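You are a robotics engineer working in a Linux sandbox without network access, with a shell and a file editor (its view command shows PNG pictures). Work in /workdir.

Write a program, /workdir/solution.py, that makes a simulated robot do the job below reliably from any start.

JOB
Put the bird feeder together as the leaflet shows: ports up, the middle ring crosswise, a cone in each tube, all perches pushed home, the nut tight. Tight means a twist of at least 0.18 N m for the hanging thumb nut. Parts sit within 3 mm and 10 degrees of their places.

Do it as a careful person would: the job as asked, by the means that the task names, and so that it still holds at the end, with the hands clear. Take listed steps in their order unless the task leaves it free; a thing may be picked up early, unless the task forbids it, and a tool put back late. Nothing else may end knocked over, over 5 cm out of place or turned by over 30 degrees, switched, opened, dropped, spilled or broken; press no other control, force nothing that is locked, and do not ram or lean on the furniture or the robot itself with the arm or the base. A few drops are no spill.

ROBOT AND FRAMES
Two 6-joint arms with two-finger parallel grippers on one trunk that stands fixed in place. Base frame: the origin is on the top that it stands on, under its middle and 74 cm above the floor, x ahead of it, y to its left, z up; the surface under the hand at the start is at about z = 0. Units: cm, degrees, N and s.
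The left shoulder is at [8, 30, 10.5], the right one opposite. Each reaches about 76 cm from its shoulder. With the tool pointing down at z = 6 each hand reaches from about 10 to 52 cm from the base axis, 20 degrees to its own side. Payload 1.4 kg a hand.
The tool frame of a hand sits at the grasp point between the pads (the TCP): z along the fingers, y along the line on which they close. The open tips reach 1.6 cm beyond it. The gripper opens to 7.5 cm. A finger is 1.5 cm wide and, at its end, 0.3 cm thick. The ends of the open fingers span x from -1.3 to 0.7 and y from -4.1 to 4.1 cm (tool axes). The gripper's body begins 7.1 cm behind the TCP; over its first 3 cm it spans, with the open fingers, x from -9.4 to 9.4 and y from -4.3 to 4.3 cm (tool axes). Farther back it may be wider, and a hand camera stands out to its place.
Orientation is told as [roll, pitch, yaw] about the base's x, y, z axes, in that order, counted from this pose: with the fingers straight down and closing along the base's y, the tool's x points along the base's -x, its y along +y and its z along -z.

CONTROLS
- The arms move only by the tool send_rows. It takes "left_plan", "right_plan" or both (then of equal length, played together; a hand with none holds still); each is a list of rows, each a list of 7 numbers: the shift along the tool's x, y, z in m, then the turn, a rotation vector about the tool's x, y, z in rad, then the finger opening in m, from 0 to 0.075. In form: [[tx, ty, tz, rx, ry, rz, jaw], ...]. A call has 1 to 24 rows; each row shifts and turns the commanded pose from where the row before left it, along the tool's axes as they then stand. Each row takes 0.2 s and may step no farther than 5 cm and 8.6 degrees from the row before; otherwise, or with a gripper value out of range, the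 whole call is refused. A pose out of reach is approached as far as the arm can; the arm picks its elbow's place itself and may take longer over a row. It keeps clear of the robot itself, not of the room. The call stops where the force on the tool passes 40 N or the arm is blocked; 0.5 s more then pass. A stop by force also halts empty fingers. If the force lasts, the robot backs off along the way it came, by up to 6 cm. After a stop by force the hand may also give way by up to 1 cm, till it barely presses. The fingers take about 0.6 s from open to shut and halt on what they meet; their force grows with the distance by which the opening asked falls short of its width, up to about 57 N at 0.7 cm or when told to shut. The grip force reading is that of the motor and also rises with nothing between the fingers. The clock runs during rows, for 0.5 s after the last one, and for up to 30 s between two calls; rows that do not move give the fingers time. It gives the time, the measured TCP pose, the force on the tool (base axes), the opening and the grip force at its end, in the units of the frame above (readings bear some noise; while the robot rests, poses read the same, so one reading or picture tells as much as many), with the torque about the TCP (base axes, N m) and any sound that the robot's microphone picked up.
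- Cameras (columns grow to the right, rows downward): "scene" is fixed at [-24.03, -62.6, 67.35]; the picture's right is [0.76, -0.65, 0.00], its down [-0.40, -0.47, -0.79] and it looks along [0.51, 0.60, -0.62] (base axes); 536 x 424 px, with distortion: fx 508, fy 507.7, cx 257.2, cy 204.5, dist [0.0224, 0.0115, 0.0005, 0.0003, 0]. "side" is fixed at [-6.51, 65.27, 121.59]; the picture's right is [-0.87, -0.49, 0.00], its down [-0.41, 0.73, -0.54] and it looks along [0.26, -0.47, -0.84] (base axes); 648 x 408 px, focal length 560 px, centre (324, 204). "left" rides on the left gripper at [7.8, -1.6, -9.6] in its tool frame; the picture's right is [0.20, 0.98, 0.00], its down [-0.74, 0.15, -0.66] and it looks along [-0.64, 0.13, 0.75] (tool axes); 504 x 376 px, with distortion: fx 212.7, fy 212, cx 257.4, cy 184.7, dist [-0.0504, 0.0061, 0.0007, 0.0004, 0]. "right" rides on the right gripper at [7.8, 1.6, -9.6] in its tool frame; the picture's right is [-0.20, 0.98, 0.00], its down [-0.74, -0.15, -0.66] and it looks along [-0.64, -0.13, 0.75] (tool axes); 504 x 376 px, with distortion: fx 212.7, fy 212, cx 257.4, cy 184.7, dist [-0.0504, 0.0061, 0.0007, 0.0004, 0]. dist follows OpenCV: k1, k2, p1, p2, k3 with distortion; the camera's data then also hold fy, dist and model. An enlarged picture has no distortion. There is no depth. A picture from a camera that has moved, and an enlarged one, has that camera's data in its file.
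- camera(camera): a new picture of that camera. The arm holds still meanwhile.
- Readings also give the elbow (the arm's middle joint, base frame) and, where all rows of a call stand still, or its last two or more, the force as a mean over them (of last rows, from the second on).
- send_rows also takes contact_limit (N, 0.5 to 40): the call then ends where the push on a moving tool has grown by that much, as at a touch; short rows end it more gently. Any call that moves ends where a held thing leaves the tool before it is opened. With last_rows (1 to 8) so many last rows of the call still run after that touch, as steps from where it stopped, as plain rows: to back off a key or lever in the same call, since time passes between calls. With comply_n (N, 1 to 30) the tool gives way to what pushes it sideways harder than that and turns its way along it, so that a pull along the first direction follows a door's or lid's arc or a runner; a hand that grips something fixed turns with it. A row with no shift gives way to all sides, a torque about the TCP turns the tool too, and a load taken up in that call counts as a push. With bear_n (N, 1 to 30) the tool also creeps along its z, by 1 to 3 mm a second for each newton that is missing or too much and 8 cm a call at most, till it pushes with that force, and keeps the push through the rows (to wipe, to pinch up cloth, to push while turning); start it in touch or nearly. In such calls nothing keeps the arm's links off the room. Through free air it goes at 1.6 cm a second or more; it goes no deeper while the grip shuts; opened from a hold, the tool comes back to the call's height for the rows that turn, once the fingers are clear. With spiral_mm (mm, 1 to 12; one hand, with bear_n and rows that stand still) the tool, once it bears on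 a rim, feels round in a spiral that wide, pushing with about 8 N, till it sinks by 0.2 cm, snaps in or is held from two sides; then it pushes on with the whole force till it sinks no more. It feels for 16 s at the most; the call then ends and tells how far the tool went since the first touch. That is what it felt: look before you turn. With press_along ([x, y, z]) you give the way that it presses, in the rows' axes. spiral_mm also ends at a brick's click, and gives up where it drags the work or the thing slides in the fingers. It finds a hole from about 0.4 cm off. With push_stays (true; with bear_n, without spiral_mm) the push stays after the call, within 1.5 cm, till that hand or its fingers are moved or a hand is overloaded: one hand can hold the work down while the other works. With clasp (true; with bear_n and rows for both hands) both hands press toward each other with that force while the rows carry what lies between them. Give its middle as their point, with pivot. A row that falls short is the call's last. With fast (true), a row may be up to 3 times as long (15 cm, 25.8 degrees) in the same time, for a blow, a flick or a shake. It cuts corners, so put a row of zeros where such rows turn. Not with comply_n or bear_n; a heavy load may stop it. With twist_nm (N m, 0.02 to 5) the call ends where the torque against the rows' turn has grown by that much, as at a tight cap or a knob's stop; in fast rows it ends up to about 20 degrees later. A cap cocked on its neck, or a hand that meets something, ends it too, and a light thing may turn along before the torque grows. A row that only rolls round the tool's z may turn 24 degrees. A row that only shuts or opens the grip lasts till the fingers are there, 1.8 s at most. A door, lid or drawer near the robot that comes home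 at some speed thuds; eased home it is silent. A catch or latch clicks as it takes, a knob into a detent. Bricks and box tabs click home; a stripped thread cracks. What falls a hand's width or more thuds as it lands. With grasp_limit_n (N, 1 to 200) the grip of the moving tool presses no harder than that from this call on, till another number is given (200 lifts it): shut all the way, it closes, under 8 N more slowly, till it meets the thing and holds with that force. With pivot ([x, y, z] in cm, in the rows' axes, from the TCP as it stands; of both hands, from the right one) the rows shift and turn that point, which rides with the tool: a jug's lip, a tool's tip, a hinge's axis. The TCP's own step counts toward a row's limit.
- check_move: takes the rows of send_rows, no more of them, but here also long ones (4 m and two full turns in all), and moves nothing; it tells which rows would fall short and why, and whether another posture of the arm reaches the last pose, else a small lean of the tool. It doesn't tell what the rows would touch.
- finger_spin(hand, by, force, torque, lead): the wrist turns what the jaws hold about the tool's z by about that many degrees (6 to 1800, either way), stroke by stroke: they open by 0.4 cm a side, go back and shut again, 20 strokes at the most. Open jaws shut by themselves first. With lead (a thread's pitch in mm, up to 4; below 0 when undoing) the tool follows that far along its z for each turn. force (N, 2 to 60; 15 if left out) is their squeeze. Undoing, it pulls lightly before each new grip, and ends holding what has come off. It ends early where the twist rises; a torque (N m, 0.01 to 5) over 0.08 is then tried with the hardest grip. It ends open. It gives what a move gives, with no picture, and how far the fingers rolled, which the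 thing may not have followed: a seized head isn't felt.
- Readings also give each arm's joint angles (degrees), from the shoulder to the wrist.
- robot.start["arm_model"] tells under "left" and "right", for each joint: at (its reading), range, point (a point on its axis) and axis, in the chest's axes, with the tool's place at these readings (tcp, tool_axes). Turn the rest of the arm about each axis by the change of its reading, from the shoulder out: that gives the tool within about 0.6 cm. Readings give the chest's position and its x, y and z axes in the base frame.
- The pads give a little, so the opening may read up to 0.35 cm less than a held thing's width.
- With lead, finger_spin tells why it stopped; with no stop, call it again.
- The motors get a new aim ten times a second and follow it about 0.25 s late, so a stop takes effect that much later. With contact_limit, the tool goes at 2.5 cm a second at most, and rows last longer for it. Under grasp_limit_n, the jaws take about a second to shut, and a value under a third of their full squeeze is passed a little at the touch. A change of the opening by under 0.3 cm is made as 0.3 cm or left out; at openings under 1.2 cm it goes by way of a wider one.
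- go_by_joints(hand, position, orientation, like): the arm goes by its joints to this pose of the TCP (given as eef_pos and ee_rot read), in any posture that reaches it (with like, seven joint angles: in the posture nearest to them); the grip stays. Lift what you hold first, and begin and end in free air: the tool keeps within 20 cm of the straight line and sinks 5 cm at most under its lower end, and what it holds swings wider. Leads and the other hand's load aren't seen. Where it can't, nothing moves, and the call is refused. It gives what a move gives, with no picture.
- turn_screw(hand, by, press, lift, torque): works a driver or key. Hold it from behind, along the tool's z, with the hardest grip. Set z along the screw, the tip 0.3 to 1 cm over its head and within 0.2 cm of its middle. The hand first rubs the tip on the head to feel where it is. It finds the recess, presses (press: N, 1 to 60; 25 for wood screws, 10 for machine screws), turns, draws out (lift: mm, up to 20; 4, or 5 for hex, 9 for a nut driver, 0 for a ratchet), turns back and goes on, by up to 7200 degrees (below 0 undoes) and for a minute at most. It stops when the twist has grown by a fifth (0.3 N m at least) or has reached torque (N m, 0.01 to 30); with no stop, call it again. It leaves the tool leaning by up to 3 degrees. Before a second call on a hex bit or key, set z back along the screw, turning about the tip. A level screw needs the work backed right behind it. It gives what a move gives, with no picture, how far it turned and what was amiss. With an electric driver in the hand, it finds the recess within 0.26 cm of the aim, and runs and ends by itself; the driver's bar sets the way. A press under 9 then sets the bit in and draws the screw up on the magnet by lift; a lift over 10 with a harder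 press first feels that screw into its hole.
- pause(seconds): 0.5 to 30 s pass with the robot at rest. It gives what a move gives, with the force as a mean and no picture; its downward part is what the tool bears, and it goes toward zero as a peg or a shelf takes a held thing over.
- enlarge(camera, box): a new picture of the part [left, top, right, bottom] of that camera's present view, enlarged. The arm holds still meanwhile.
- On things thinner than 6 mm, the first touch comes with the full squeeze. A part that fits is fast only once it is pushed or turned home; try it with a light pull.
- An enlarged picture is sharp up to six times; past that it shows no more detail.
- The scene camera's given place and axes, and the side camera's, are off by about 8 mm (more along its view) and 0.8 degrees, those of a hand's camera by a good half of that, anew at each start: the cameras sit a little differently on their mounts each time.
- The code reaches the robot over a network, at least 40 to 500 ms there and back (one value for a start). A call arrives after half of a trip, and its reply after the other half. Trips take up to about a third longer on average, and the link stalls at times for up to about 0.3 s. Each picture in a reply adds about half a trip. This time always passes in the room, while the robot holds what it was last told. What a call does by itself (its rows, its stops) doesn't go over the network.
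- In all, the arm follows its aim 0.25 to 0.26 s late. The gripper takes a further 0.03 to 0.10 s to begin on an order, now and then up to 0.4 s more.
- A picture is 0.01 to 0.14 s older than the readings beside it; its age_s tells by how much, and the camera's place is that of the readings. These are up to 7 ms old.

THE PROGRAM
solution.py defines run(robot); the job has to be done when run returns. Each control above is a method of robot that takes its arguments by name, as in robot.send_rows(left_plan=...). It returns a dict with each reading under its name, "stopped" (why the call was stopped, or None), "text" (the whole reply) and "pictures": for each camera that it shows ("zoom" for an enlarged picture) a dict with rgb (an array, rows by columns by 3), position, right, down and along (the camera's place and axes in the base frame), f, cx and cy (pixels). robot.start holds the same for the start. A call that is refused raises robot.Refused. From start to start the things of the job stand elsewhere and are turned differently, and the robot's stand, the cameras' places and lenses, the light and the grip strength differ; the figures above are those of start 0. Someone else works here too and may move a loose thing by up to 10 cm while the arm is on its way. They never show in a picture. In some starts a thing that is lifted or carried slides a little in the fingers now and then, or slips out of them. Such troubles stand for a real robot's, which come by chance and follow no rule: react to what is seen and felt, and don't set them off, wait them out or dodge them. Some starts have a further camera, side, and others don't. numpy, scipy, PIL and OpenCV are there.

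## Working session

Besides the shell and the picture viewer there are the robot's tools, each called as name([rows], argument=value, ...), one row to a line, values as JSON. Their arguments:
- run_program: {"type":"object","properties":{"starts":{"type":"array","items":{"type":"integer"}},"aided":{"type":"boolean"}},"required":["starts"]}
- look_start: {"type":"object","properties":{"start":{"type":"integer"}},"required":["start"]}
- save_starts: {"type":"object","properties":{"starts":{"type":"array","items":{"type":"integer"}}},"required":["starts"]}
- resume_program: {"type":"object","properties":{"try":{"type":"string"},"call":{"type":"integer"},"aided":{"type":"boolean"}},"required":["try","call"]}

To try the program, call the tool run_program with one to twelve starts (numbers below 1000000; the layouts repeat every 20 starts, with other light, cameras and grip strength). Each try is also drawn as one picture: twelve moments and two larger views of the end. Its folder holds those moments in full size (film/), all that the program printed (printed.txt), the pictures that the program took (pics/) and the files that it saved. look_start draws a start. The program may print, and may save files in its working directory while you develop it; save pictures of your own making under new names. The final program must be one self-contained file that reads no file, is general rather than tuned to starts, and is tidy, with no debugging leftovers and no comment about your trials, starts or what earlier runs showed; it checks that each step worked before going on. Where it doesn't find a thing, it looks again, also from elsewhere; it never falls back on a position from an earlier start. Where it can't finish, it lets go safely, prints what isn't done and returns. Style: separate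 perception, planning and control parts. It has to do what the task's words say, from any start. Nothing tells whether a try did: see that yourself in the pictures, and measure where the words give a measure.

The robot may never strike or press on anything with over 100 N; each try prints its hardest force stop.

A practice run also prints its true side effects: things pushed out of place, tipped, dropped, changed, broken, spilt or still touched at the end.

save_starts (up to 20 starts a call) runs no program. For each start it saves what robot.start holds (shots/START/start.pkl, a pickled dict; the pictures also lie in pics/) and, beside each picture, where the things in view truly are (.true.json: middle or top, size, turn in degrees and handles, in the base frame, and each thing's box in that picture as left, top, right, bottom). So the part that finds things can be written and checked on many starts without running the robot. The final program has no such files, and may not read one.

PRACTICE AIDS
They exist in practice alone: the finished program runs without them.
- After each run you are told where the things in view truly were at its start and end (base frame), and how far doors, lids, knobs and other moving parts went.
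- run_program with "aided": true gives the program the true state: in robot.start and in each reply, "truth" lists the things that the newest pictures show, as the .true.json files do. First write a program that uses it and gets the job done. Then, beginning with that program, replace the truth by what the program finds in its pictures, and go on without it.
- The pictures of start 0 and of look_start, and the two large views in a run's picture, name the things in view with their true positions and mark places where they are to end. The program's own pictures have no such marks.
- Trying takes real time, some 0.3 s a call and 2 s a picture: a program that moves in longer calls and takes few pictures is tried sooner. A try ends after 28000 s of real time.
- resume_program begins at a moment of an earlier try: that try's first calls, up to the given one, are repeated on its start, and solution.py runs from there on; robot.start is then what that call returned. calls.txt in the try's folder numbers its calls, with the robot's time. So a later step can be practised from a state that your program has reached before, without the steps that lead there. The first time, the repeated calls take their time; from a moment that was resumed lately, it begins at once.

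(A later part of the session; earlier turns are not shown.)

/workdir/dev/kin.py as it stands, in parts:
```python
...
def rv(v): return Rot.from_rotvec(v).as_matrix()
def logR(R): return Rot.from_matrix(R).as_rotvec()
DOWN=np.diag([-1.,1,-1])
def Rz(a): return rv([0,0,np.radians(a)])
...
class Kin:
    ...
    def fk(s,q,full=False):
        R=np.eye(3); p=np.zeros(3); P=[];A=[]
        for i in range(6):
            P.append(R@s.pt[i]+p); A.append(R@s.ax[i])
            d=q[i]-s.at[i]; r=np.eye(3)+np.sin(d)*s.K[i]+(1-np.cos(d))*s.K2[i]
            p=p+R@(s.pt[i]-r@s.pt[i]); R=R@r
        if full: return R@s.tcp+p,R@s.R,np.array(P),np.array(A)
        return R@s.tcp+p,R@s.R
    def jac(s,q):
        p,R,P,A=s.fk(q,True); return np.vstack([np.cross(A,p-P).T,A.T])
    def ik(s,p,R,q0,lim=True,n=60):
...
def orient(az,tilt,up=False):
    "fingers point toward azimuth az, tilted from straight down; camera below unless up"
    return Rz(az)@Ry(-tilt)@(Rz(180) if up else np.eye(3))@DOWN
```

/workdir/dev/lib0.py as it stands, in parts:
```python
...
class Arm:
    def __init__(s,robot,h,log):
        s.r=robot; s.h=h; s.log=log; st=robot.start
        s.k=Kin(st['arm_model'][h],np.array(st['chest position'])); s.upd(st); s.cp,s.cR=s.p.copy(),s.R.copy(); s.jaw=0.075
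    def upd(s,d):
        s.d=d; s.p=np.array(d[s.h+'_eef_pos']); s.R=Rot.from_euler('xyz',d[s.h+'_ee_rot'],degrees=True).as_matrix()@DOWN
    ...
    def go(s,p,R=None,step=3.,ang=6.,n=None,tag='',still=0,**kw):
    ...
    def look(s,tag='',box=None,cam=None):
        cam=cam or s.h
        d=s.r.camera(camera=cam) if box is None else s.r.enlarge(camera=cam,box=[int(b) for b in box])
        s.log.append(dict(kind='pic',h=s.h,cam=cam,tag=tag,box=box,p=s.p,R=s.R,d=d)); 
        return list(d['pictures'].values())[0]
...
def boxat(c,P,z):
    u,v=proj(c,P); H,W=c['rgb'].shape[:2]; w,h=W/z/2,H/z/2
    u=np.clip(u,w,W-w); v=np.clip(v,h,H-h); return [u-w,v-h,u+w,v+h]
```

View /workdir/dev/m.png

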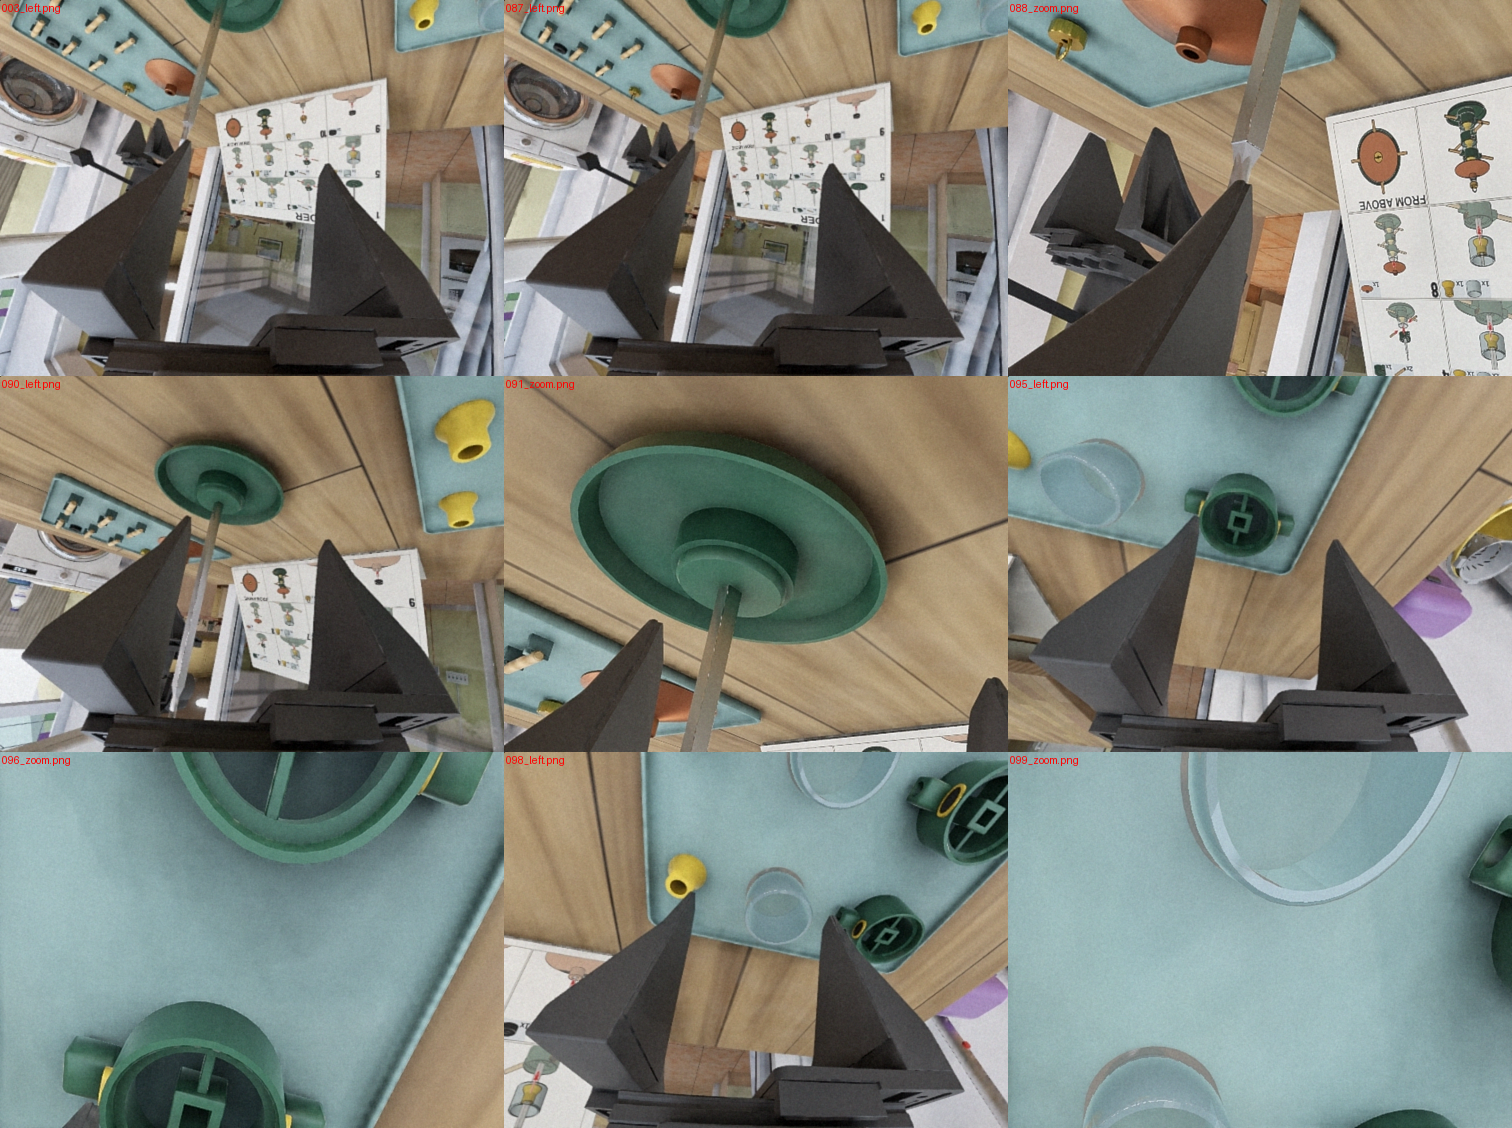

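View /workdir/dev/m2.png

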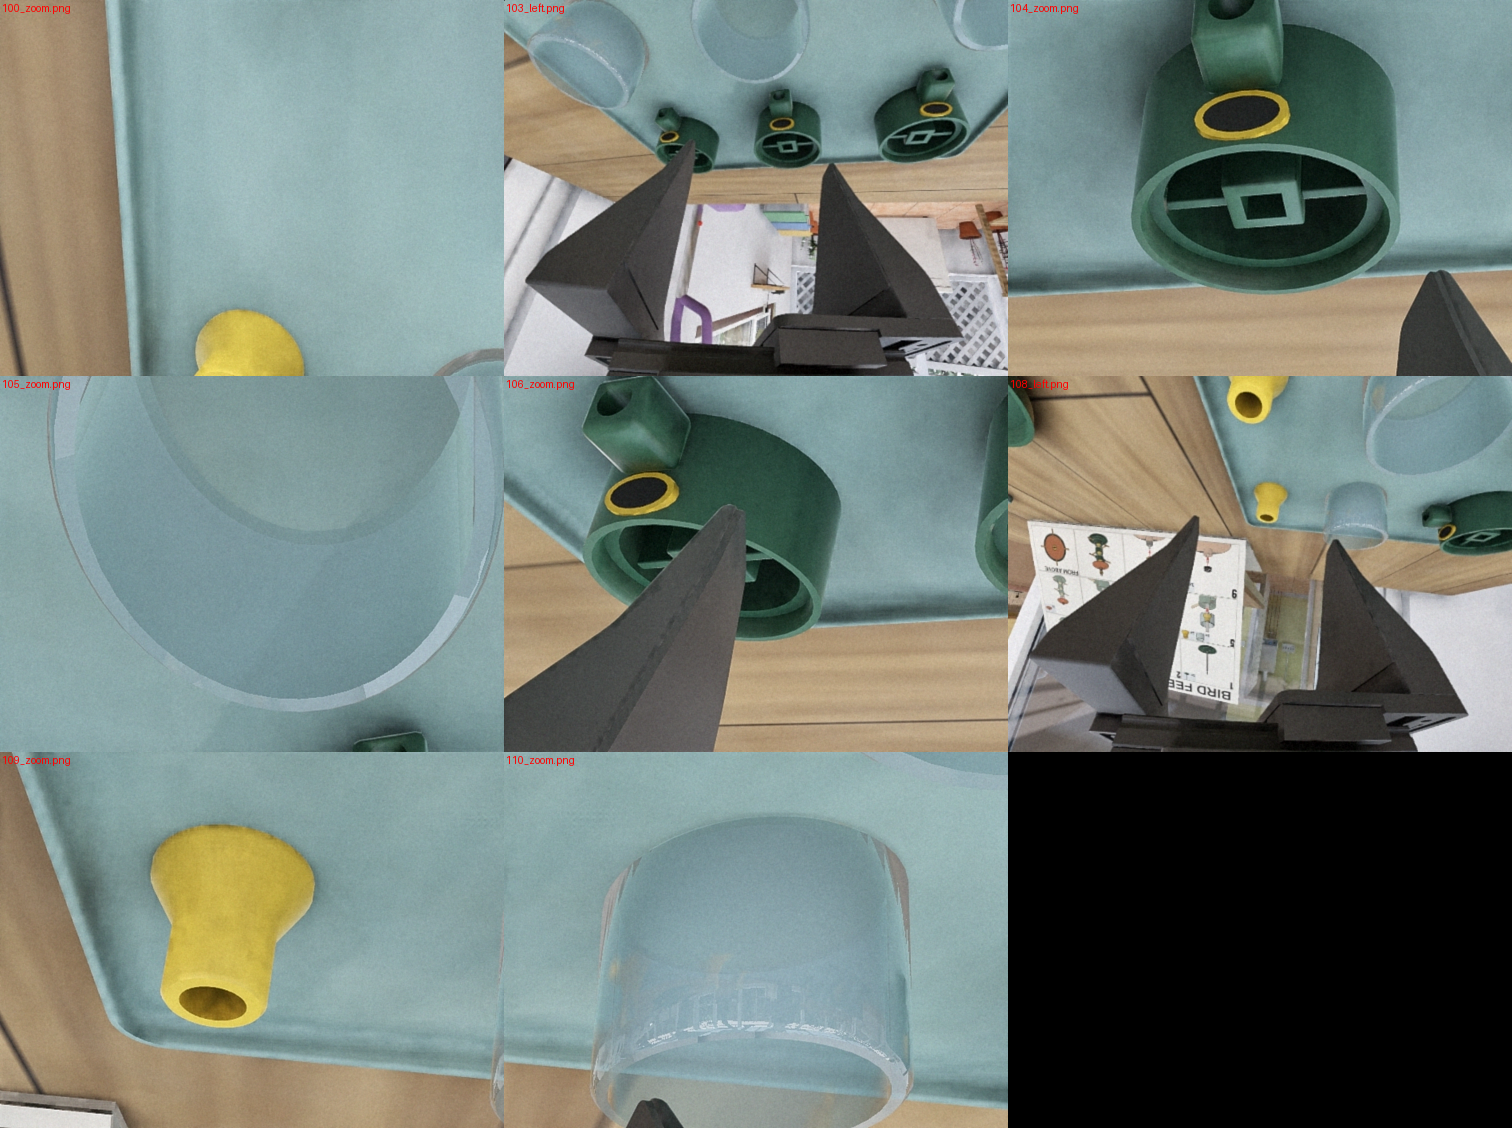

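```bash
cd /workdir
python3 - <<'E'
import pickle,json,glob
log=pickle.load(open('runs/003_start0/log.pkl','rb'))
p=[l for l in log if l['kind']=='pic'][0]
print(p['d'].keys()); print(p['d']['text']); print(str(p['d']['truth'])[:600])
print(str(log[10]['d']['truth'])[:300]); print(len(log[10]['d']['truth']['things']) if isinstance(log[10]['d']['truth'],dict) else len(log[10]['d']['truth']))
S=set()
for f in glob.glob('shots/*/pics/*.true.json'):
    for t in json.load(open(f))['things']: S.add((t['name'],t['tilt'],tuple(t['size']),tuple(t['foot_top_z'])))
print(S)
E
cat > dev/e2.py <<'E'
def run(robot):
    log=[]; rng=np.random.default_rng(1)
    for h,sg in (('left',1),('right',-1)):
        A=Arm(robot,h,log); n=0; home=(A.cp,A.cR); q=A.k.at
        while n<45:
            p=np.array([rng.uniform(22,42),-3+sg*rng.uniform(16,45),rng.uniform(12,28)])
            az=np.degrees(np.arctan2(p[1]-30*sg,p[0]-6))+rng.uniform(-50,50)
            R=orient(az,rng.uniform(-5,45))@Rz(rng.uniform(-25,25))
            q1,e=A.k.ik(p,R,q)
            cam=p+R@[7.8,0,-9.6]
            if e>1e-3 or min((q1-A.k.rng[:,0]).min(),(A.k.rng[:,1]-q1).min())<0.1 or abs(cam[1]+3)<10 or np.hypot(cam[0]-6,cam[1]-30*sg)<13: continue
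            q=q1; n+=1
            A.go(p,R,step=4,ang=8); A.look('cal')
        A.go(*home)
    pickle.dump(log,open('log.pkl','wb'))
E
cat dev/kin.py dev/lib0.py dev/e2.py > solution.py
```

```text
dict_keys(['stopped', 'text', 'taken', 'truth', 'pictures'])
taken
[{'name': 'bird feeder base', 'centre': [31.0, -3.0, 12.4], 'size': [14.2, 14.2, 24.7], 'yaw': -90.0, 'tilt': 0, 'foot_top_z': [0.0, 24.7]}, {'name': 'port ring', 'centre': [44.1, 35.0, 1.9], 'size': [8.6, 5.7, 3.0], 'yaw': -90.0, 'tilt': 0, 'foot_top_z': [0.4, 3.4]}, {'name': 'yellow seed cone', 'centre': [44.1, 17.4, 1.7], 'size': [3.0, 3.0, 2.6], 'yaw': -90.0, 'tilt': 0, 'foot_top_z': [0.4, 3.0]}, {'name': 'clear seed tube', 'centre': [44.1, 24.8, 2.3], 'size': [5.0, 5.0, 3.8], 'yaw': -90.0, 'tilt': 0, 'foot_top_z': [0.4, 4.2]}, {'name': 'wooden perch', 'centre': [30.4, -27.3, 2.0], 'size':
[{'name': 'bird feeder base', 'centre': [31.0, -3.0, 12.4], 'size': [14.2, 14.2, 24.7], 'yaw': -90.0, 'tilt': 0, 'foot_top_z': [0.0, 24.7]}, {'name': 'port ring', 'centre': [44.1, 35.0, 1.9], 'size': [8.6, 5.7, 3.0], 'yaw': -90.0, 'tilt': 0, 'foot_top_z': [0.4, 3.4]}, {'name': 'yellow seed cone', 'c
16
{('port ring', 0, (8.6, 5.7, 3.0), (0.4, 3.4)), ('yellow seed cone', 0, (3.0, 3.0, 2.6), (0.4, 3.0)), ('clear seed tube', 0, (5.0, 5.0, 3.8), (0.4, 4.2)), ('bird feeder base', 0, (14.2, 14.2, 24.7), (0.0, 24.7)), ('wooden perch', 11, (6.4, 0.8, 0.8), (1.5, 2.5))}
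```

run_program(starts=[0,7], aided=true)

```text
start 0: the program ran to its end; ended at 211 s after 182 calls; force stops 0; side effects: none; picture: runs/004_start0/film.png
truly, at the start (base frame, cm): bird feeder base middle [31.0, -3.0, 12.4], turned -90.0 degrees; port ring middle [44.1, 35.0, 1.9], turned -90.0 degrees; yellow seed cone middle [44.1, 17.4, 1.7], turned -90.0 degrees; clear seed tube middle [44.1, 24.8, 2.3], turned -90.0 degrees; wooden perch middle [30.4, -27.3, 2.0], turned -90.0 degrees; wooden perch middle [30.4, -39.7, 2.0], turned -90.0 degrees; port ring middle [34.1, 35.0, 1.9], turned -90.0 degrees; yellow seed cone middle [34.1, 17.4, 1.7], turned -90.0 degrees; clear seed tube middle [34.1, 24.8, 2.3], turned -90.0 degrees; wooden perch middle [25.4, -27.3, 2.0], turned -90.0 degrees; wooden perch middle [25.4, -39.7, 2.0], turned -90.0 degrees; port ring middle [24.1, 35.0, 1.9], turned -90.0 degrees; yellow seed cone middle [24.1, 17.4, 1.7], turned -90.0 degrees; clear seed tube middle [24.1, 24.8, 2.3], turned -90.0 degrees; wooden perch middle [20.4, -27.3, 2.0], turned -90.0 degrees; wooden perch middle [20.4, -39.7, 2.0], turned -90.0 degrees
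truly, at the end (base frame, cm): bird feeder base middle [31.0, -3.0, 12.4], turned -90.0 degrees; port ring middle [44.1, 35.0, 1.9], turned -90.0 degrees; yellow seed cone middle [44.1, 17.4, 1.7], turned -90.0 degrees; clear seed tube middle [44.1, 24.8, 2.3], turned -90.0 degrees; wooden perch middle [30.4, -27.3, 2.0], turned -90.0 degrees; wooden perch middle [30.4, -39.7, 2.0], turned -90.0 degrees; port ring middle [34.1, 35.0, 1.9], turned -90.0 degrees; yellow seed cone middle [34.1, 17.4, 1.7], turned -90.0 degrees; clear seed tube middle [34.1, 24.8, 2.3], turned -90.0 degrees; wooden perch middle [25.4, -27.3, 2.0], turned -90.0 degrees; wooden perch middle [25.4, -39.7, 2.0], turned -90.0 degrees; port ring middle [24.1, 35.0, 1.9], turned -90.0 degrees; yellow seed cone middle [24.1, 17.4, 1.7], turned -90.0 degrees; clear seed tube middle [24.1, 24.8, 2.3], turned -90.0 degrees; wooden perch middle [20.4, -27.3, 2.0], turned -90.0 degrees; wooden perch middle [20.4, -39.7, 2.0], turned -90.0 degrees

start 7: the program ran to its end; ended at 198 s after 182 calls; force stops 0; side effects: none; picture: runs/004_start7/film.png
truly, at the start (base frame, cm): bird feeder base middle [31.0, -3.0, 12.4], turned -90.0 degrees; port ring middle [44.5, 34.7, 1.9], turned -90.0 degrees; yellow seed cone middle [44.5, 17.1, 1.7], turned -90.0 degrees; clear seed tube middle [44.5, 24.5, 2.3], turned -90.0 degrees; wooden perch middle [31.6, -27.3, 2.0], turned -90.0 degrees; wooden perch middle [31.6, -39.7, 2.0], turned -90.0 degrees; port ring middle [34.5, 34.7, 1.9], turned -90.0 degrees; yellow seed cone middle [34.5, 17.1, 1.7], turned -90.0 degrees; clear seed tube middle [34.5, 24.5, 2.3], turned -90.0 degrees; wooden perch middle [26.6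, -27.3, 2.0], turned -90.0 degrees; wooden perch middle [26.6, -39.7, 2.0], turned -90.0 degrees; port ring middle [24.5, 34.7, 1.9], turned -90.0 degrees; yellow seed cone middle [24.5, 17.1, 1.7], turned -90.0 degrees; clear seed tube middle [24.5, 24.5, 2.3], turned -90.0 degrees; wooden perch middle [21.6, -27.3, 2.0], turned -90.0 degrees; wooden perch middle [21.6, -39.7, 2.0], turned -90.0 degrees
truly, at the end (base frame, cm): bird feeder base middle [31.0, -3.0, 12.4], turned -90.0 degrees; port ring middle [44.5, 34.7, 1.9], turned -90.0 degrees; yellow seed cone middle [44.5, 17.1, 1.7], turned -90.0 degrees; clear seed tube middle [44.5, 24.5, 2.3], turned -90.0 degrees; wooden perch middle [31.6, -27.3, 2.0], turned -90.0 degrees; wooden perch middle [31.6, -39.7, 2.0], turned -90.0 degrees; port ring middle [34.5, 34.7, 1.9], turned -90.0 degrees; yellow seed cone middle [34.5, 17.1, 1.7], turned -90.0 degrees; clear seed tube middle [34.5, 24.5, 2.3], turned -90.0 degrees; wooden perch middle [26.6, -27.3, 2.0], turned -90.0 degrees; wooden perch middle [26.6, -39.7, 2.0], turned -90.0 degrees; port ring middle [24.5, 34.7, 1.9], turned -90.0 degrees; yellow seed cone middle [24.5, 17.1, 1.7], turned -90.0 degrees; clear seed tube middle [24.5, 24.5, 2.3], turned -90.0 degrees; wooden perch middle [21.6, -27.3, 2.0], turned -90.0 degrees; wooden perch middle [21.6, -39.7, 2.0], turned -90.0 degrees
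```

```bash
cd /workdir; cat > dev/sfm.py <<'E'
import pickle,sys,cv2; sys.path.insert(0,'dev')
from kin import *
import scipy.sparse as sp, scipy.sparse.linalg as sla
run=sys.argv[1]
log=pickle.load(open(run+'/log.pkl','rb'))
V=[]
for i,l in enumerate(log):
    if l['kind']=='pic':
        c=list(l['d']['pictures'].values())[0]; V.append(dict(c=c,h=l['h'],p=l['p'],R=l['R'],mv=log[i-1]))
masks={}
for h in('left','right'):
    st=np.array([v['c']['rgb'] for v in V if v['h']==h]).astype(np.float32)
    ch=(st.max(3)-st.min(3)); m=(np.median(st.mean(3),0)<95)&(np.percentile(ch,80,axis=0)<26)
    m=cv2.morphologyEx(m.astype(np.uint8),cv2.MORPH_OPEN,np.ones((3,3)))
    m=cv2.dilate(m,np.ones((15,15))); masks[h]=(1-m)*255
cv2.imwrite('dev/m.png',np.hstack(list(masks.values())))
sift=cv2.SIFT_create(1200,contrastThreshold=0.02)
for v in V:
    c=v['c']; g=cv2.cvtColor(c['rgb'],cv2.COLOR_RGB2GRAY); kp,de=sift.detectAndCompute(g,masks[v['h']])
    uv=np.array([k.pt for k in kp])+0.25
    Km=np.array([[c['f'],0,c['cx']],[0,c['fy'],c['cy']],[0,0,1]])
    v['x']=cv2.undistortPointsIter(uv[:,None],Km,c['dist'],None,None,(3,30,1e-8))[:,0]; de=np.sqrt(de/de.sum(1,keepdims=True)); v['de']=de
    v['Rc']=np.array([c['right'],c['down'],c['along']]).T; u,_,w=np.linalg.svd(v['Rc']); v['Rc']=u@w; v['pc']=c['position']
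par={}
def find(a):
    while par.setdefault(a,a)!=a: par[a]=par[par[a]]; a=par[a]
    return a
for i in range(len(V)):
  for j in range(i):
    a,b=V[i],V[j]; S=a['de']@b['de'].T; k=S.argmax(1); s2=np.partition(S,-2,axis=1)[:,-2:]; dd=np.sqrt(np.maximum(2-2*s2,0))
    ok=np.where((dd[:,1]<0.78*dd[:,0])&(S.argmax(0)[k]==np.arange(len(k))))[0]
    if len(ok)<15: continue
    xa,xb=a['x'][ok],b['x'][k[ok]]
    E,m=cv2.findEssentialMat(xa,xb,np.eye(3),cv2.RANSAC,0.999,0.8/212)
    if m is None or m.sum()<15: continue
    for t in ok[m[:,0]>0]: par[find((i,t))]=find((j,k[t]))
tr={}
for a in list(par): tr.setdefault(find(a),[]).append(a)
tr=[t for t in tr.values() if len(t)>=3 and len(set(a for a,_ in t))==len(t)]
Rs=np.array([v['Rc'] for v in V]); ps=np.array([v['pc'] for v in V]); R0=Rs.copy(); p0=ps.copy()
X=[];ci=[];pi=[];ob=[]
for t in tr:
    A=np.zeros((3,3));b=np.zeros(3)
    for i,k in t:
        d=Rs[i]@np.r_[V[i]['x'][k],1]; d/=np.linalg.norm(d); M=np.eye(3)-np.outer(d,d); A+=M; b+=M@ps[i]
    x=np.linalg.solve(A+1e-9*np.eye(3),b)
    if min((x-ps[i])@Rs[i][:,2] for i,k in t)<8: x=ps[i]+d*150
    if min((x-ps[i])@Rs[i][:,2] for i,k in t)<5: continue
    for i,k in t: ci.append(i);pi.append(len(X));ob.append(V[i]['x'][k])
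    X.append(x)
X=np.array(X);ci=np.array(ci);pi=np.array(pi);ob=np.array(ob);n=len(V)
print(len(X),'points',len(ob),'obs')
for it in range(45):
    Y=np.einsum('nji,nj->ni',Rs[ci],X[pi]-ps[ci]); z=np.maximum(Y[:,2],2); r=(Y[:,:2]/z[:,None]-ob)*212
    e=np.linalg.norm(r,axis=1); c=max(0.5,20*0.8**it); w=1/np.sqrt(1+(e/c)**2)/0.4
    D=np.zeros((len(ob),2,3)); D[:,0,0]=D[:,1,1]=1/z; D[:,:,2]=-Y[:,:2]/z[:,None]**2; D*=212*w[:,None,None]
    JX=np.einsum('nij,nkj->nik',D,Rs[ci]); d=X[pi]-ps[ci]; Jr=np.cross(JX,d[:,None,:])
    vals=np.concatenate([-JX,Jr,JX],2); cols=np.concatenate([ci[:,None]*6+np.arange(6),6*n+pi[:,None]*3+np.arange(3)],1)
    J=sp.csr_matrix((vals.ravel(),(np.repeat(np.arange(2*len(ob)),9),np.repeat(cols[:,None],2,1).ravel())),shape=(2*len(ob),6*n+3*len(X)))
    H=(J.T@J); g=J.T@(r*w[:,None]).ravel()
    pw=np.r_[np.tile([1,1,1,100,100,100],n),np.repeat(1/(0.5*np.linalg.norm(X-[30,0,20],axis=1)+5)**2,3)]
    g[:6*n]+=pw[:6*n]*np.c_[ps-p0,logR(Rs@R0.transpose(0,2,1))].ravel()
    H=(H+sp.diags(pw+1e-6*H.diagonal())).tocsr()
    A=H[:6*n,:6*n].toarray(); B=H[:6*n,6*n:]; C=H[6*n:,6*n:].tobsr((3,3)); C.data=np.linalg.inv(C.data); C=C.tocsr()
    dc=-np.linalg.solve(A-(B@C@B.T).toarray(),g[:6*n]-B@(C@g[6*n:])); dx=-C@(g[6*n:]+B.T@dc)
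    dc=dc.reshape(n,6); ps+=dc[:,:3]; Rs=rv(dc[:,3:])@Rs; X+=dx.reshape(-1,3)
print('med err',np.median(e),'inl',(e<1).mean())
cnt=np.bincount(ci[e<1],minlength=n); print(cnt)
pickle.dump(dict(V=[dict(h=v['h'],p=v['p'],R=v['R'],pc=v['pc'],Rc=v['Rc'],pt=ps[i],Rt=Rs[i],cnt=cnt[i],mv=v['mv']) for i,v in enumerate(V)],X=X,ci=ci,pi=pi,ob=ob,e=e),open(run+'/sfm.pkl','wb'))
E
time python3 dev/sfm.py runs/004_start0;  python3 dev/sfm.py runs/004_start7
```

```text
2387 points 12935 obs
med err 0.339861242767726 inl 0.7476613838422884
[ 47 146 108 205 165 122 125 102  69  49  60  88 155  42 166  56  33 176
  58  62 122  49  47  90  92 184  96  73 116 207 108  97  63  64  66 120
 115  79 107 125  88  69 109  23 160 125 175 131  95 112 100 104 119   8
  35 182 112  75  89 171 141  71 134  60  76  77 189 197  79 156  49 156
 101  84 114  99  97 123 151 143 102 105 141 124 151 109 141 175  74 116]
2642 points 14397 obs
med err 0.3338775866691205 inl 0.7452941585052442
[ 59 152 106 177 146 121 183  99  54  90  84  80 171  82 204  91  53 171
 113  64 169  70  49 144  97 201 120  87 111 189 156 110  75  88 114 120
 101 118 119 193 133 116 108  55 137 125 177 171 107 144 114 131  93  12
  60 190 124  75 112 190 133  67 126  92  80 113 190 197  96 125  45 154
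  84 129  67  90  93 142 164 102 109 183 123 163 136 144 176  75 145  82]
real	2m7.332s
user	3m53.615s
sys	0m0.675s
```

```bash
cd /workdir; cat > dev/fitk.py <<'E'
import pickle,sys; sys.path.insert(0,'dev')
from kin import *
from scipy.optimize import least_squares
np.set_printoptions(precision=2,suppress=True,linewidth=160)
run=sys.argv[1]; s=int(run.split('start')[1])
st=pickle.load(open(f'shots/{s}/start.pkl','rb'))
K={h:Kin(st['arm_model'][h],np.array(st['chest position'])) for h in('left','right')}
S=pickle.load(open(run+'/sfm.pkl','rb')); V=[v for v in S['V'] if v['cnt']>45]
def torque(k,q):
    p,R,P,A=k.fk(q,True)
    # point masses: upper arm, elbow, forearm, wrist, gripper
    ms=[(1,(P[1]+P[2])/2,1.4),(2,(P[2]+P[3])/2,1.0),(3,(P[3]+P[4])/2,.45),(4,P[5],.4),(5,p-10*R[:,2],.7)]
    t=np.zeros(6)
    for j,c,m in ms:
        for i in range(j+1): t[i]+=A[i]@np.cross((c-P[i])/100,[0,0,-9.81*m])
    return t
for v in V:
    k=K[v['h']]; q0=np.radians(np.array(v['mv']['d'][v['h']+'_joint angles'])[k.idx])
    v['q'],e=k.ik(v['p'],v['R'],q0); v['dq']=np.degrees(v['q']-q0)
    v['qc'],e=k.ik(v['mv']['cp'],v['mv']['cR'],q0)
    v['tau']=torque(k,v['q']); v['mp']=v['R'].T@(v['pc']-v['p']); v['mR']=v['R'].T@v['Rc']
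print('ik vs read q',np.abs([v['dq'] for v in V]).max(0))
for h in K:
    W=[v for v in V if v['h']==h]
    print(h,'mount',np.mean([v['mp'] for v in W],0),np.std([v['mp'] for v in W],0))
    print(' q-qc mean',np.degrees(np.mean([v['q']-v['qc'] for v in W],0)),np.degrees(np.std([v['q']-v['qc'] for v in W],0)))
    print(' raw dp',np.mean([v['pt']-v['pc'] for v in W],0),np.std([v['pt']-v['pc'] for v in W],0),'drot tool',np.degrees(np.mean([v['R'].T@logR(v['Rt']@v['Rc'].T) for v in W],0)),np.degrees(np.std([v['R'].T@logR(v['Rt']@v['Rc'].T) for v in W],0)))
def model(x,use,det=False):
    out=[];DQ=[]
    for v in V:
        a=x[7:].reshape(2,-1)[int(v['h']=='right')]; k=K[v['h']]
        dq=np.radians(a[6:12]+use[0]*a[12:18]*v['tau']+use[1]*a[18:24]*np.tanh(v['tau']/0.05)+use[2]*a[24:30]*np.tanh(np.degrees(v['q']-v['qc'])/0.05))
        p0,R0=k.fk(v['q']); p,R=k.fk(v['q']+dq)
        pc=p+R@(R0.T@(v['pc']-p0)+a[:3]); Rc=R@rv(np.radians(a[3:6]))@R0.T@v['Rc']
        G=rv(np.radians(x[3:6])); pt=(1+x[6]/100)*(G@v['pt'])+x[:3]; Rt=G@v['Rt']
        out.append(np.r_[pt-pc,np.degrees(logR(Rt@Rc.T))])
        if det:
            J=k.jac(v['q']); J[:3]+=np.cross(J[3:].T,pc-p).T; DQ.append(np.degrees(np.linalg.solve(J,np.r_[out[-1][:3],np.radians(out[-1][3:])])))
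    return (np.array(out),np.array(DQ)) if det else np.array(out)
for use in ((0,0,0),(1,0,0),(1,1,0),(1,1,1)):
    r=least_squares(lambda x:np.r_[model(x,use).ravel()/0.1,x/3],np.zeros(67),loss='soft_l1',max_nfev=6)
    o,DQ=model(r.x,use,True); print(use,'mad',1.48*np.median(np.abs(o),0),'gauge',r.x[:7],'dq',1.48*np.median(np.abs(DQ),0))
    for a in r.x[7:].reshape(2,-1): print('   ',*a.reshape(5,6)[:2+sum(use)])
E
export OMP_NUM_THREADS=1; (python3 dev/fitk.py runs/004_start0 > dev/o1.txt & python3 dev/fitk.py runs/004_start7 > dev/o2.txt; wait); cat dev/o1.txt dev/o2.txt
```

```text
ik vs read q [0.12 0.13 0.16 0.15 0.13 0.15]
left mount [ 7.89 -1.62 -9.58] [0.03 0.04 0.03]
 q-qc mean [ 0.18 -0.03  0.05 -0.12  0.06  0.11] [0.38 0.3  0.29 0.32 0.35 0.52]
 raw dp [ 0.28 -0.01 -0.2 ] [0.71 0.9  0.29] drot tool [-1.86  2.24 -5.42] [1.8  1.   0.92]
right mount [ 7.93  1.65 -9.65] [0.04 0.09 0.04]
 q-qc mean [ 0.07 -0.33  0.42 -0.38  0.    0.25] [0.39 0.33 0.51 0.51 0.38 0.5 ]
 raw dp [-0.21  0.    0.17] [0.29 0.46 0.53] drot tool [-3.02 -2.13  3.03] [1.8  2.27 0.83]
(0, 0, 0) mad [0.28 0.3  0.15 0.44 0.59 0.7 ] gauge [ 0.73 -0.04  0.03 -1.17  0.12 -0.47 -0.08] dq [0.63 0.72 0.63 0.47 0.6  1.03]
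    [-1.42 -0.29  0.76  0.02  0.11 -2.32] [-1.98  1.08  0.94  0.89 -0.05  2.42]
    [-0.05  0.02 -0.09 -1.06 -0.47  1.4 ] [-0.57 -0.94 -0.86 -0.87 -2.21  1.4 ]
(1, 0, 0) mad [0.51 0.54 0.36 2.5  0.97 1.63] gauge [ 0.12 -0.11 -0.   -0.78  0.1  -0.14  0.02] dq [2.41 0.92 0.95 0.53 3.63 1.7 ]
    [-0.69 -0.18 -0.05 -0.02  0.12 -0.77] [-0.69  0.15  0.06  0.18  0.05  0.83] [-0.    0.27  0.31  0.08  0.03  0.  ]
    [ 0.22  0.14  0.19 -0.41 -0.17  0.59] [-0.23 -0.15 -0.05 -0.18 -0.63  0.62] [ 0.   -0.18 -0.28 -0.11  0.01  0.  ]
(1, 1, 0) mad [0.34 0.36 0.73 0.68 1.03 0.54] gauge [ 0.58 -0.17  0.12 -1.34  0.22 -0.58  0.02] dq [0.88 1.1  1.85 0.82 0.44 1.12]
    [-1.17 -0.26  0.58  0.18  0.09 -2.33] [-1.93  0.23  0.11  0.12  0.07  2.42] [-0.    0.39  0.38 -0.03  0.04  0.  ] [ 0.    0.23  0.11  0.05  0.39 -0.02]
    [ 0.16  0.04  0.   -0.95 -0.16  1.29] [-0.52 -0.27 -0.07 -0.13 -1.81  1.29] [-0.    0.06 -0.33 -0.07  0.03  0.01] [-0.   -0.27 -0.07 -0.05  0.25  0.12]
(1, 1, 1) mad [0.5  0.57 0.32 2.46 1.01 1.7 ] gauge [ 0.11 -0.09 -0.   -0.7   0.08 -0.11  0.02] dq [2.53 0.84 1.   0.64 3.62 1.79]
    [-0.59 -0.17 -0.07  0.01  0.15 -0.68] [-0.6   0.12  0.04  0.15  0.03  0.73] [-0.    0.23  0.22  0.09  0.02 -0.  ] [ 0.    0.12  0.04  0.16  0.2  -0.02] [-0.2   0.06 -0.06 -0.15  0.06  0.19]
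    [ 0.2   0.13  0.18 -0.35 -0.16  0.53] [-0.21 -0.13 -0.04 -0.16 -0.55  0.55] [-0.   -0.16 -0.22 -0.1   0.01  0.  ] [-0.   -0.13 -0.04 -0.16  0.12  0.01] [ 0.02  0.07 -0.05  0.1   0.11  0.08]
ik vs read q [0.16 0.12 0.15 0.15 0.16 0.24]
left mount [ 7.86 -1.59 -9.57] [0.04 0.03 0.02]
 q-qc mean [ 0.2   0.18 -0.22  0.1   0.07  0.09] [0.29 0.3  0.41 0.37 0.34 0.39]
 raw dp [ 0.24 -0.01  0.02] [0.61 0.51 0.46] drot tool [-0.6  -0.51 -3.  ] [1.04 0.99 0.58]
right mount [ 7.84  1.73 -9.59] [0.08 0.05 0.05]
 q-qc mean [ 0.05 -0.08  0.04 -0.12  0.09  0.24] [0.31 0.27 0.38 0.4  0.36 0.42]
 raw dp [-0.23 -0.04 -0.02] [0.7  0.84 0.65] drot tool [ 0.5   2.81 -3.91] [2.19 1.18 1.35]
(0, 0, 0) mad [0.43 0.47 0.43 1.59 0.56 0.17] gauge [-0.61  0.13 -0.1   0.18  0.16 -0.58 -0.12] dq [0.68 0.87 1.   1.17 1.47 0.79]
    [ 0.41 -0.41 -0.03  0.17 -0.14 -0.92] [-0.57 -0.08 -0.18 -0.2   0.52  0.99]
    [ 0.48 -0.51 -0.57  0.41  0.73 -1.12] [ 0.66  0.72  1.16  1.4   0.13 -1.24]
(1, 0, 0) mad [0.5  0.44 0.34 1.49 0.56 0.18] gauge [-0.69  0.42 -0.29  0.44  0.37 -0.88 -0.26] dq [0.72 1.13 1.35 0.93 1.29 0.88]
    [ 0.4  -0.41  0.12  0.04 -0.14 -0.75] [-0.5   0.01 -0.02 -0.11  0.49  0.83] [-0.    0.03 -0.04  0.05 -0.02  0.  ]
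    [ 0.08 -0.53 -0.66  0.54  0.36 -1.08] [ 0.62  0.09  0.13  0.46  0.22 -1.2 ] [ 0.   -0.17  0.68  0.3  -0.01  0.01]
(1, 1, 0) mad [0.52 0.46 0.33 1.4  0.54 0.23] gauge [-0.68  0.43 -0.26  0.44  0.37 -0.89 -0.26] dq [0.71 1.07 1.32 0.99 1.34 0.91]
    [ 0.4  -0.42  0.1   0.05 -0.14 -0.77] [-0.51  0.   -0.02 -0.1   0.5   0.85] [-0.    0.04 -0.05  0.05 -0.02  0.  ] [-0.    0.   -0.02  0.02 -0.08 -0.02]
    [ 0.13 -0.53 -0.64  0.47  0.34 -1.1 ] [ 0.63  0.07  0.12  0.42  0.17 -1.21] [ 0.   -0.12  0.59  0.23 -0.    0.01] [-0.    0.07  0.12  0.25 -0.06  0.14]
(1, 1, 1) mad [0.57 0.41 0.3  1.35 0.61 0.26] gauge [-0.63  0.41 -0.27  0.39  0.33 -0.96 -0.25] dq [0.76 1.16 1.4  0.95 1.32 0.87]
    [ 0.37 -0.37  0.11 -0.06 -0.11 -0.74] [-0.52  0.02 -0.02 -0.11  0.5   0.81] [ 0.    0.02 -0.03  0.06 -0.02  0.  ] [-0.    0.02 -0.02 -0.01 -0.07 -0.02] [ 0.08 -0.05  0.07 -0.16 -0.29  0.15]
    [ 0.1  -0.51 -0.62  0.37  0.29 -1.06] [ 0.67  0.07  0.11  0.41  0.14 -1.17] [ 0.   -0.12  0.59  0.25  0.    0.  ] [ 0.    0.07  0.11  0.36 -0.04  0.01] [-0.25  0.04  0.   -0.15  0.14 -0.22]
```

```bash
cd /workdir; python3 - <<'E'
s=open('dev/fitk.py').read()
s=s[:s.index('for use in ((0')]+'''
def gn(f,n,pw,it=4):
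    x=np.zeros(n)
    for _ in range(it):
        r=f(x); J=np.array([(f(x+1e-4*e)-r)/1e-4 for e in np.eye(n)]).T; d=np.zeros(n)
        for k in range(10):
            rr=r+J@d; w=1/(1+(rr/(3*np.median(np.abs(rr))))**2)
            d=-np.linalg.solve(J.T@(J*w[:,None])+np.diag(pw*np.ones(n)),J.T@(w*r)+pw*x)
        x=x+d
    return x
if __name__=='__main__':
  for use in ((0,0,0),(1,0,0),(1,1,0),(1,1,1)):
    x=gn(lambda x:model(x,use).ravel()/0.1,67,1/9,3)
    o,DQ=model(x,use,True); print(use,'mad',1.48*np.median(np.abs(o),0),'gauge',x[:7],'dq',1.48*np.median(np.abs(DQ),0))
    for a in x[7:].reshape(2,-1): print('   ',*a.reshape(5,6)[:2+sum(use)])
'''
open('dev/fitk.py','w').write(s)
E
export OMP_NUM_THREADS=1; (python3 dev/fitk.py runs/004_start0 > dev/o1.txt & python3 dev/fitk.py runs/004_start7 > dev/o2.txt; wait); tail -n 12 dev/o1.txt dev/o2.txt
```

```text
==> dev/o1.txt <==
(0, 0, 0) mad [0.07 0.06 0.08 0.08 0.1  0.14] gauge [ 1.63 -0.3  -0.07 -1.11 -0.88  1.   -1.05] dq [0.12 0.15 0.22 0.21 0.13 0.16]
    [-1.25 -0.36  1.27 -0.04 -0.26 -2.59] [-2.25 -0.03  0.39  2.15  0.14  2.23]
    [-0.51  0.33 -0.42  0.09 -0.22  2.1 ] [ 1.14  0.01 -0.5  -3.17 -3.06  0.69]
(1, 0, 0) mad [0.06 0.05 0.09 0.06 0.05 0.12] gauge [ 1.57 -0.3  -0.28 -1.06 -0.8   0.99 -1.06] dq [0.1  0.13 0.24 0.19 0.1  0.13]
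    [-1.19 -0.36  1.39 -0.1  -0.2  -2.56] [-2.22 -0.27  1.14  1.78  0.13  2.26] [ 0.    0.04 -0.09  0.47  0.96  0.16]
    [-0.43  0.32 -0.29  0.07 -0.21  2.04] [ 1.07 -0.33 -0.71 -3.39 -3.1   0.72] [0.   0.06 0.1  0.08 0.44 1.14]
(1, 1, 0) mad [0.06 0.05 0.09 0.06 0.06 0.11] gauge [ 1.57 -0.3  -0.28 -1.06 -0.79  0.99 -1.04] dq [0.1  0.14 0.24 0.18 0.11 0.13]
    [-1.19 -0.36  1.39 -0.1  -0.21 -2.55] [-2.23 -0.13  0.59  1.76  0.12  2.26] [ 0.    0.04 -0.1   0.44  0.73 -0.8 ] [ 0.   -0.13  0.59  0.04  0.03  0.07]
    [-0.43  0.31 -0.28  0.06 -0.21  2.01] [ 1.05 -0.16 -0.38 -3.39 -3.1   0.73] [ 0.    0.06  0.11  0.06 -0.1   1.24] [ 0.   -0.16 -0.38  0.02  0.06 -0.01]
(1, 1, 1) mad [0.06 0.05 0.09 0.05 0.07 0.11] gauge [ 1.58 -0.28 -0.27 -1.05 -0.81  0.99 -1.09] dq [0.12 0.14 0.23 0.18 0.09 0.13]
    [-1.18 -0.36  1.39 -0.1  -0.2  -2.55] [-2.22 -0.14  0.53  1.78  0.14  2.27] [ 0.    0.05 -0.09  0.46  0.84 -0.79] [ 0.   -0.14  0.53  0.03  0.01  0.06] [ 0.04  0.02  0.01 -0.01  0.03  0.06]
    [-0.44  0.31 -0.28  0.1  -0.27  1.98] [ 1.09 -0.17 -0.21 -3.39 -3.13  0.79] [ 0.    0.06  0.06  0.13 -0.51  0.52] [ 0.   -0.17 -0.21  0.01  0.11  0.02] [-0.01  0.03 -0.01  0.04  0.07  0.03]

==> dev/o2.txt <==
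(0, 0, 0) mad [0.07 0.07 0.06 0.09 0.1  0.14] gauge [-3.51 -0.39  2.18  0.44  4.38 -0.79 -0.25] dq [0.16 0.17 0.25 0.2  0.16 0.15]
    [ 0.5  -0.5  -0.6  -0.03  0.03 -1.6 ] [ 1.46  0.89 -0.18  3.11  0.98  2.05]
    [ 0.57 -0.66 -0.38  0.02  0.58 -2.05] [-1.22  0.79  0.53  6.11  0.86 -2.42]
(1, 0, 0) mad [0.06 0.06 0.06 0.07 0.07 0.15] gauge [-3.54 -0.37  2.03  0.49  4.42 -0.79 -0.23] dq [0.15 0.18 0.25 0.18 0.11 0.13]
    [ 0.56 -0.5  -0.48 -0.07  0.08 -1.57] [ 1.43  0.72 -0.91  2.99  0.98  2.03] [0.   0.04 0.13 0.32 1.01 0.57]
    [ 0.66 -0.68 -0.23  0.01  0.58 -2.12] [-1.23  0.7  -0.49  6.01  0.84 -2.35] [0.   0.03 0.19 0.18 0.28 0.89]
(1, 1, 0) mad [0.06 0.06 0.06 0.07 0.05 0.14] gauge [-3.54 -0.37  2.04  0.48  4.43 -0.79 -0.21] dq [0.15 0.17 0.25 0.18 0.11 0.13]
    [ 0.56 -0.51 -0.48 -0.05  0.08 -1.59] [ 1.41  0.36 -0.45  2.94  0.98  1.99] [0.   0.04 0.13 0.22 0.81 0.95] [ 0.    0.36 -0.45  0.1   0.02 -0.02]
    [ 0.65 -0.68 -0.24  0.01  0.58 -2.12] [-1.23  0.36 -0.27  5.97  0.85 -2.35] [0.   0.03 0.19 0.11 0.6  2.64] [ 0.    0.36 -0.27  0.09 -0.03 -0.13]
(1, 1, 1) mad [0.06 0.06 0.06 0.07 0.05 0.13] gauge [-3.55 -0.37  2.05  0.47  4.47 -0.79 -0.23] dq [0.16 0.18 0.24 0.18 0.1  0.11]
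    [ 0.56 -0.51 -0.49 -0.05  0.08 -1.62] [ 1.4   0.38 -0.45  2.91  0.96  1.97] [ 0.    0.04  0.14  0.21  1.04 -0.05] [ 0.    0.38 -0.45  0.09 -0.02  0.04] [ 0.01 -0.02 -0.01  0.    0.05  0.07]
    [ 0.65 -0.69 -0.23  0.02  0.52 -2.13] [-1.19  0.37 -0.26  6.03  0.83 -2.32] [0.   0.04 0.19 0.1  0.11 3.31] [ 0.    0.37 -0.26  0.07  0.01 -0.19] [-0.    0.03  0.01 -0.01  0.09  0.03]
```

```bash
cd /workdir
cat > dev/e3.py <<'E'
def run(robot):
    log=[]; L=Arm(robot,'left',log); Rr=Arm(robot,'right',log)
    def pr(t,A=L): print(t,(A.p-A.cp).round(2),np.degrees(logR(A.R@A.cR.T)).round(1),A.d[A.h+'_joint angles'],A.d.get(A.h+'_mean force',A.d[A.h+'_force']),A.d[A.h+'_wrist_torque'],A.d['time_s'])
    L.go([35,25,22],orient(-10,30))
    L.go([30,6,28],orient(-45,38)); pr('go')
    for i in range(4): L.upd(robot.pause(seconds=0.5)); pr('pause')
    for i in range(4): L.go(L.cp); pr('zero')
    for i in range(8): L.go(L.cp+[0,0,-0.01]); pr('tiny')
    for i in range(4): L.go(L.cp+[0,0,-0.3],n=6); pr('slow')
    for i in range(4): L.go(L.cp+[0,0,-0.3],n=1,still=5); pr('still')
    L.go([30,22,20],orient(-10,10))
    # pictures of the gripper from the other hand
    Rr.go([18,-18,20],orient(60,45))
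    L.go([20,9,16],orient(0,15)); 
    Rr.go([15,-6,18],orient(80,50)); c=Rr.look('grip'); Rr.look('z',boxat(c,L.p+[0,0,2],3))
    L.jaw=0.02; L.go(L.cp,still=3); c=Rr.look('grip'); Rr.look('z',boxat(c,L.p+[0,0,1],5))
    c=L.look('own'); L.look('z',boxat(c,L.p,4))
    L.go([20,9,16],orient(-90,15)); c=Rr.look('grip'); Rr.look('z',boxat(c,L.p+[0,0,2],3))
    Rr.go([18,-18,20],orient(60,45))
    L.jaw=0; L.go([22,8,4],orient(-50,0))
    for z in np.arange(2.5,-1.1,-0.5): d=L.go([22,8,z],still=2,tag='press'); pr(f'press {z}')
    L.go([22,8,6]); L.go([31,7,6],orient(0,0)); L.go([31,7,2.6])
    for y in np.arange(5.5,2.4,-0.5): d=L.go([31,y,2.6],still=2,tag='push'); pr(f'push {y}'); print([t['centre'] for t in d['truth'] if 'base' in t['name']])
    L.go([31,8,6])
    pickle.dump(log,open('log.pkl','wb'))
E
cat dev/kin.py dev/lib0.py dev/e3.py > solution.py; python3 - <<'E'
import pickle,sys; sys.path.insert(0,'dev')
from kin import *
for h in('left','right'):
    P=[];W=[]
    for s in range(20):
        d=pickle.load(open(f'shots/{s}/start.pkl','rb')); c=d['pictures'][h]
        R=Rot.from_euler('xyz',d[h+'_ee_rot'],degrees=True).as_matrix()@DOWN
        P.append(R.T@(c['position']-d[h+'_eef_pos'])); W.append(R.T@np.array([c['right'],c['down'],c['along']]).T)
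    print(np.mean(P,0),np.std(P,0)); print(np.mean(W,0).T.round(4),np.std(W,0).max())
E
```

```text
[ 7.82282865 -1.6187444  -9.552336  ] [0.03362869 0.04168208 0.01836235]
[[ 2.031e-01  9.792e-01 -1.000e-04]
 [-7.386e-01  1.531e-01 -6.565e-01]
 [-6.428e-01  1.334e-01  7.543e-01]] 0.0009905475277905554
[ 7.82473509  1.60097064 -9.57808666] [0.0962071  0.11716227 0.01708323]
[[-0.2027  0.9793 -0.    ]
 [-0.7387 -0.153  -0.6564]
 [-0.6428 -0.133   0.7544]] 0.0011073011566733995
```

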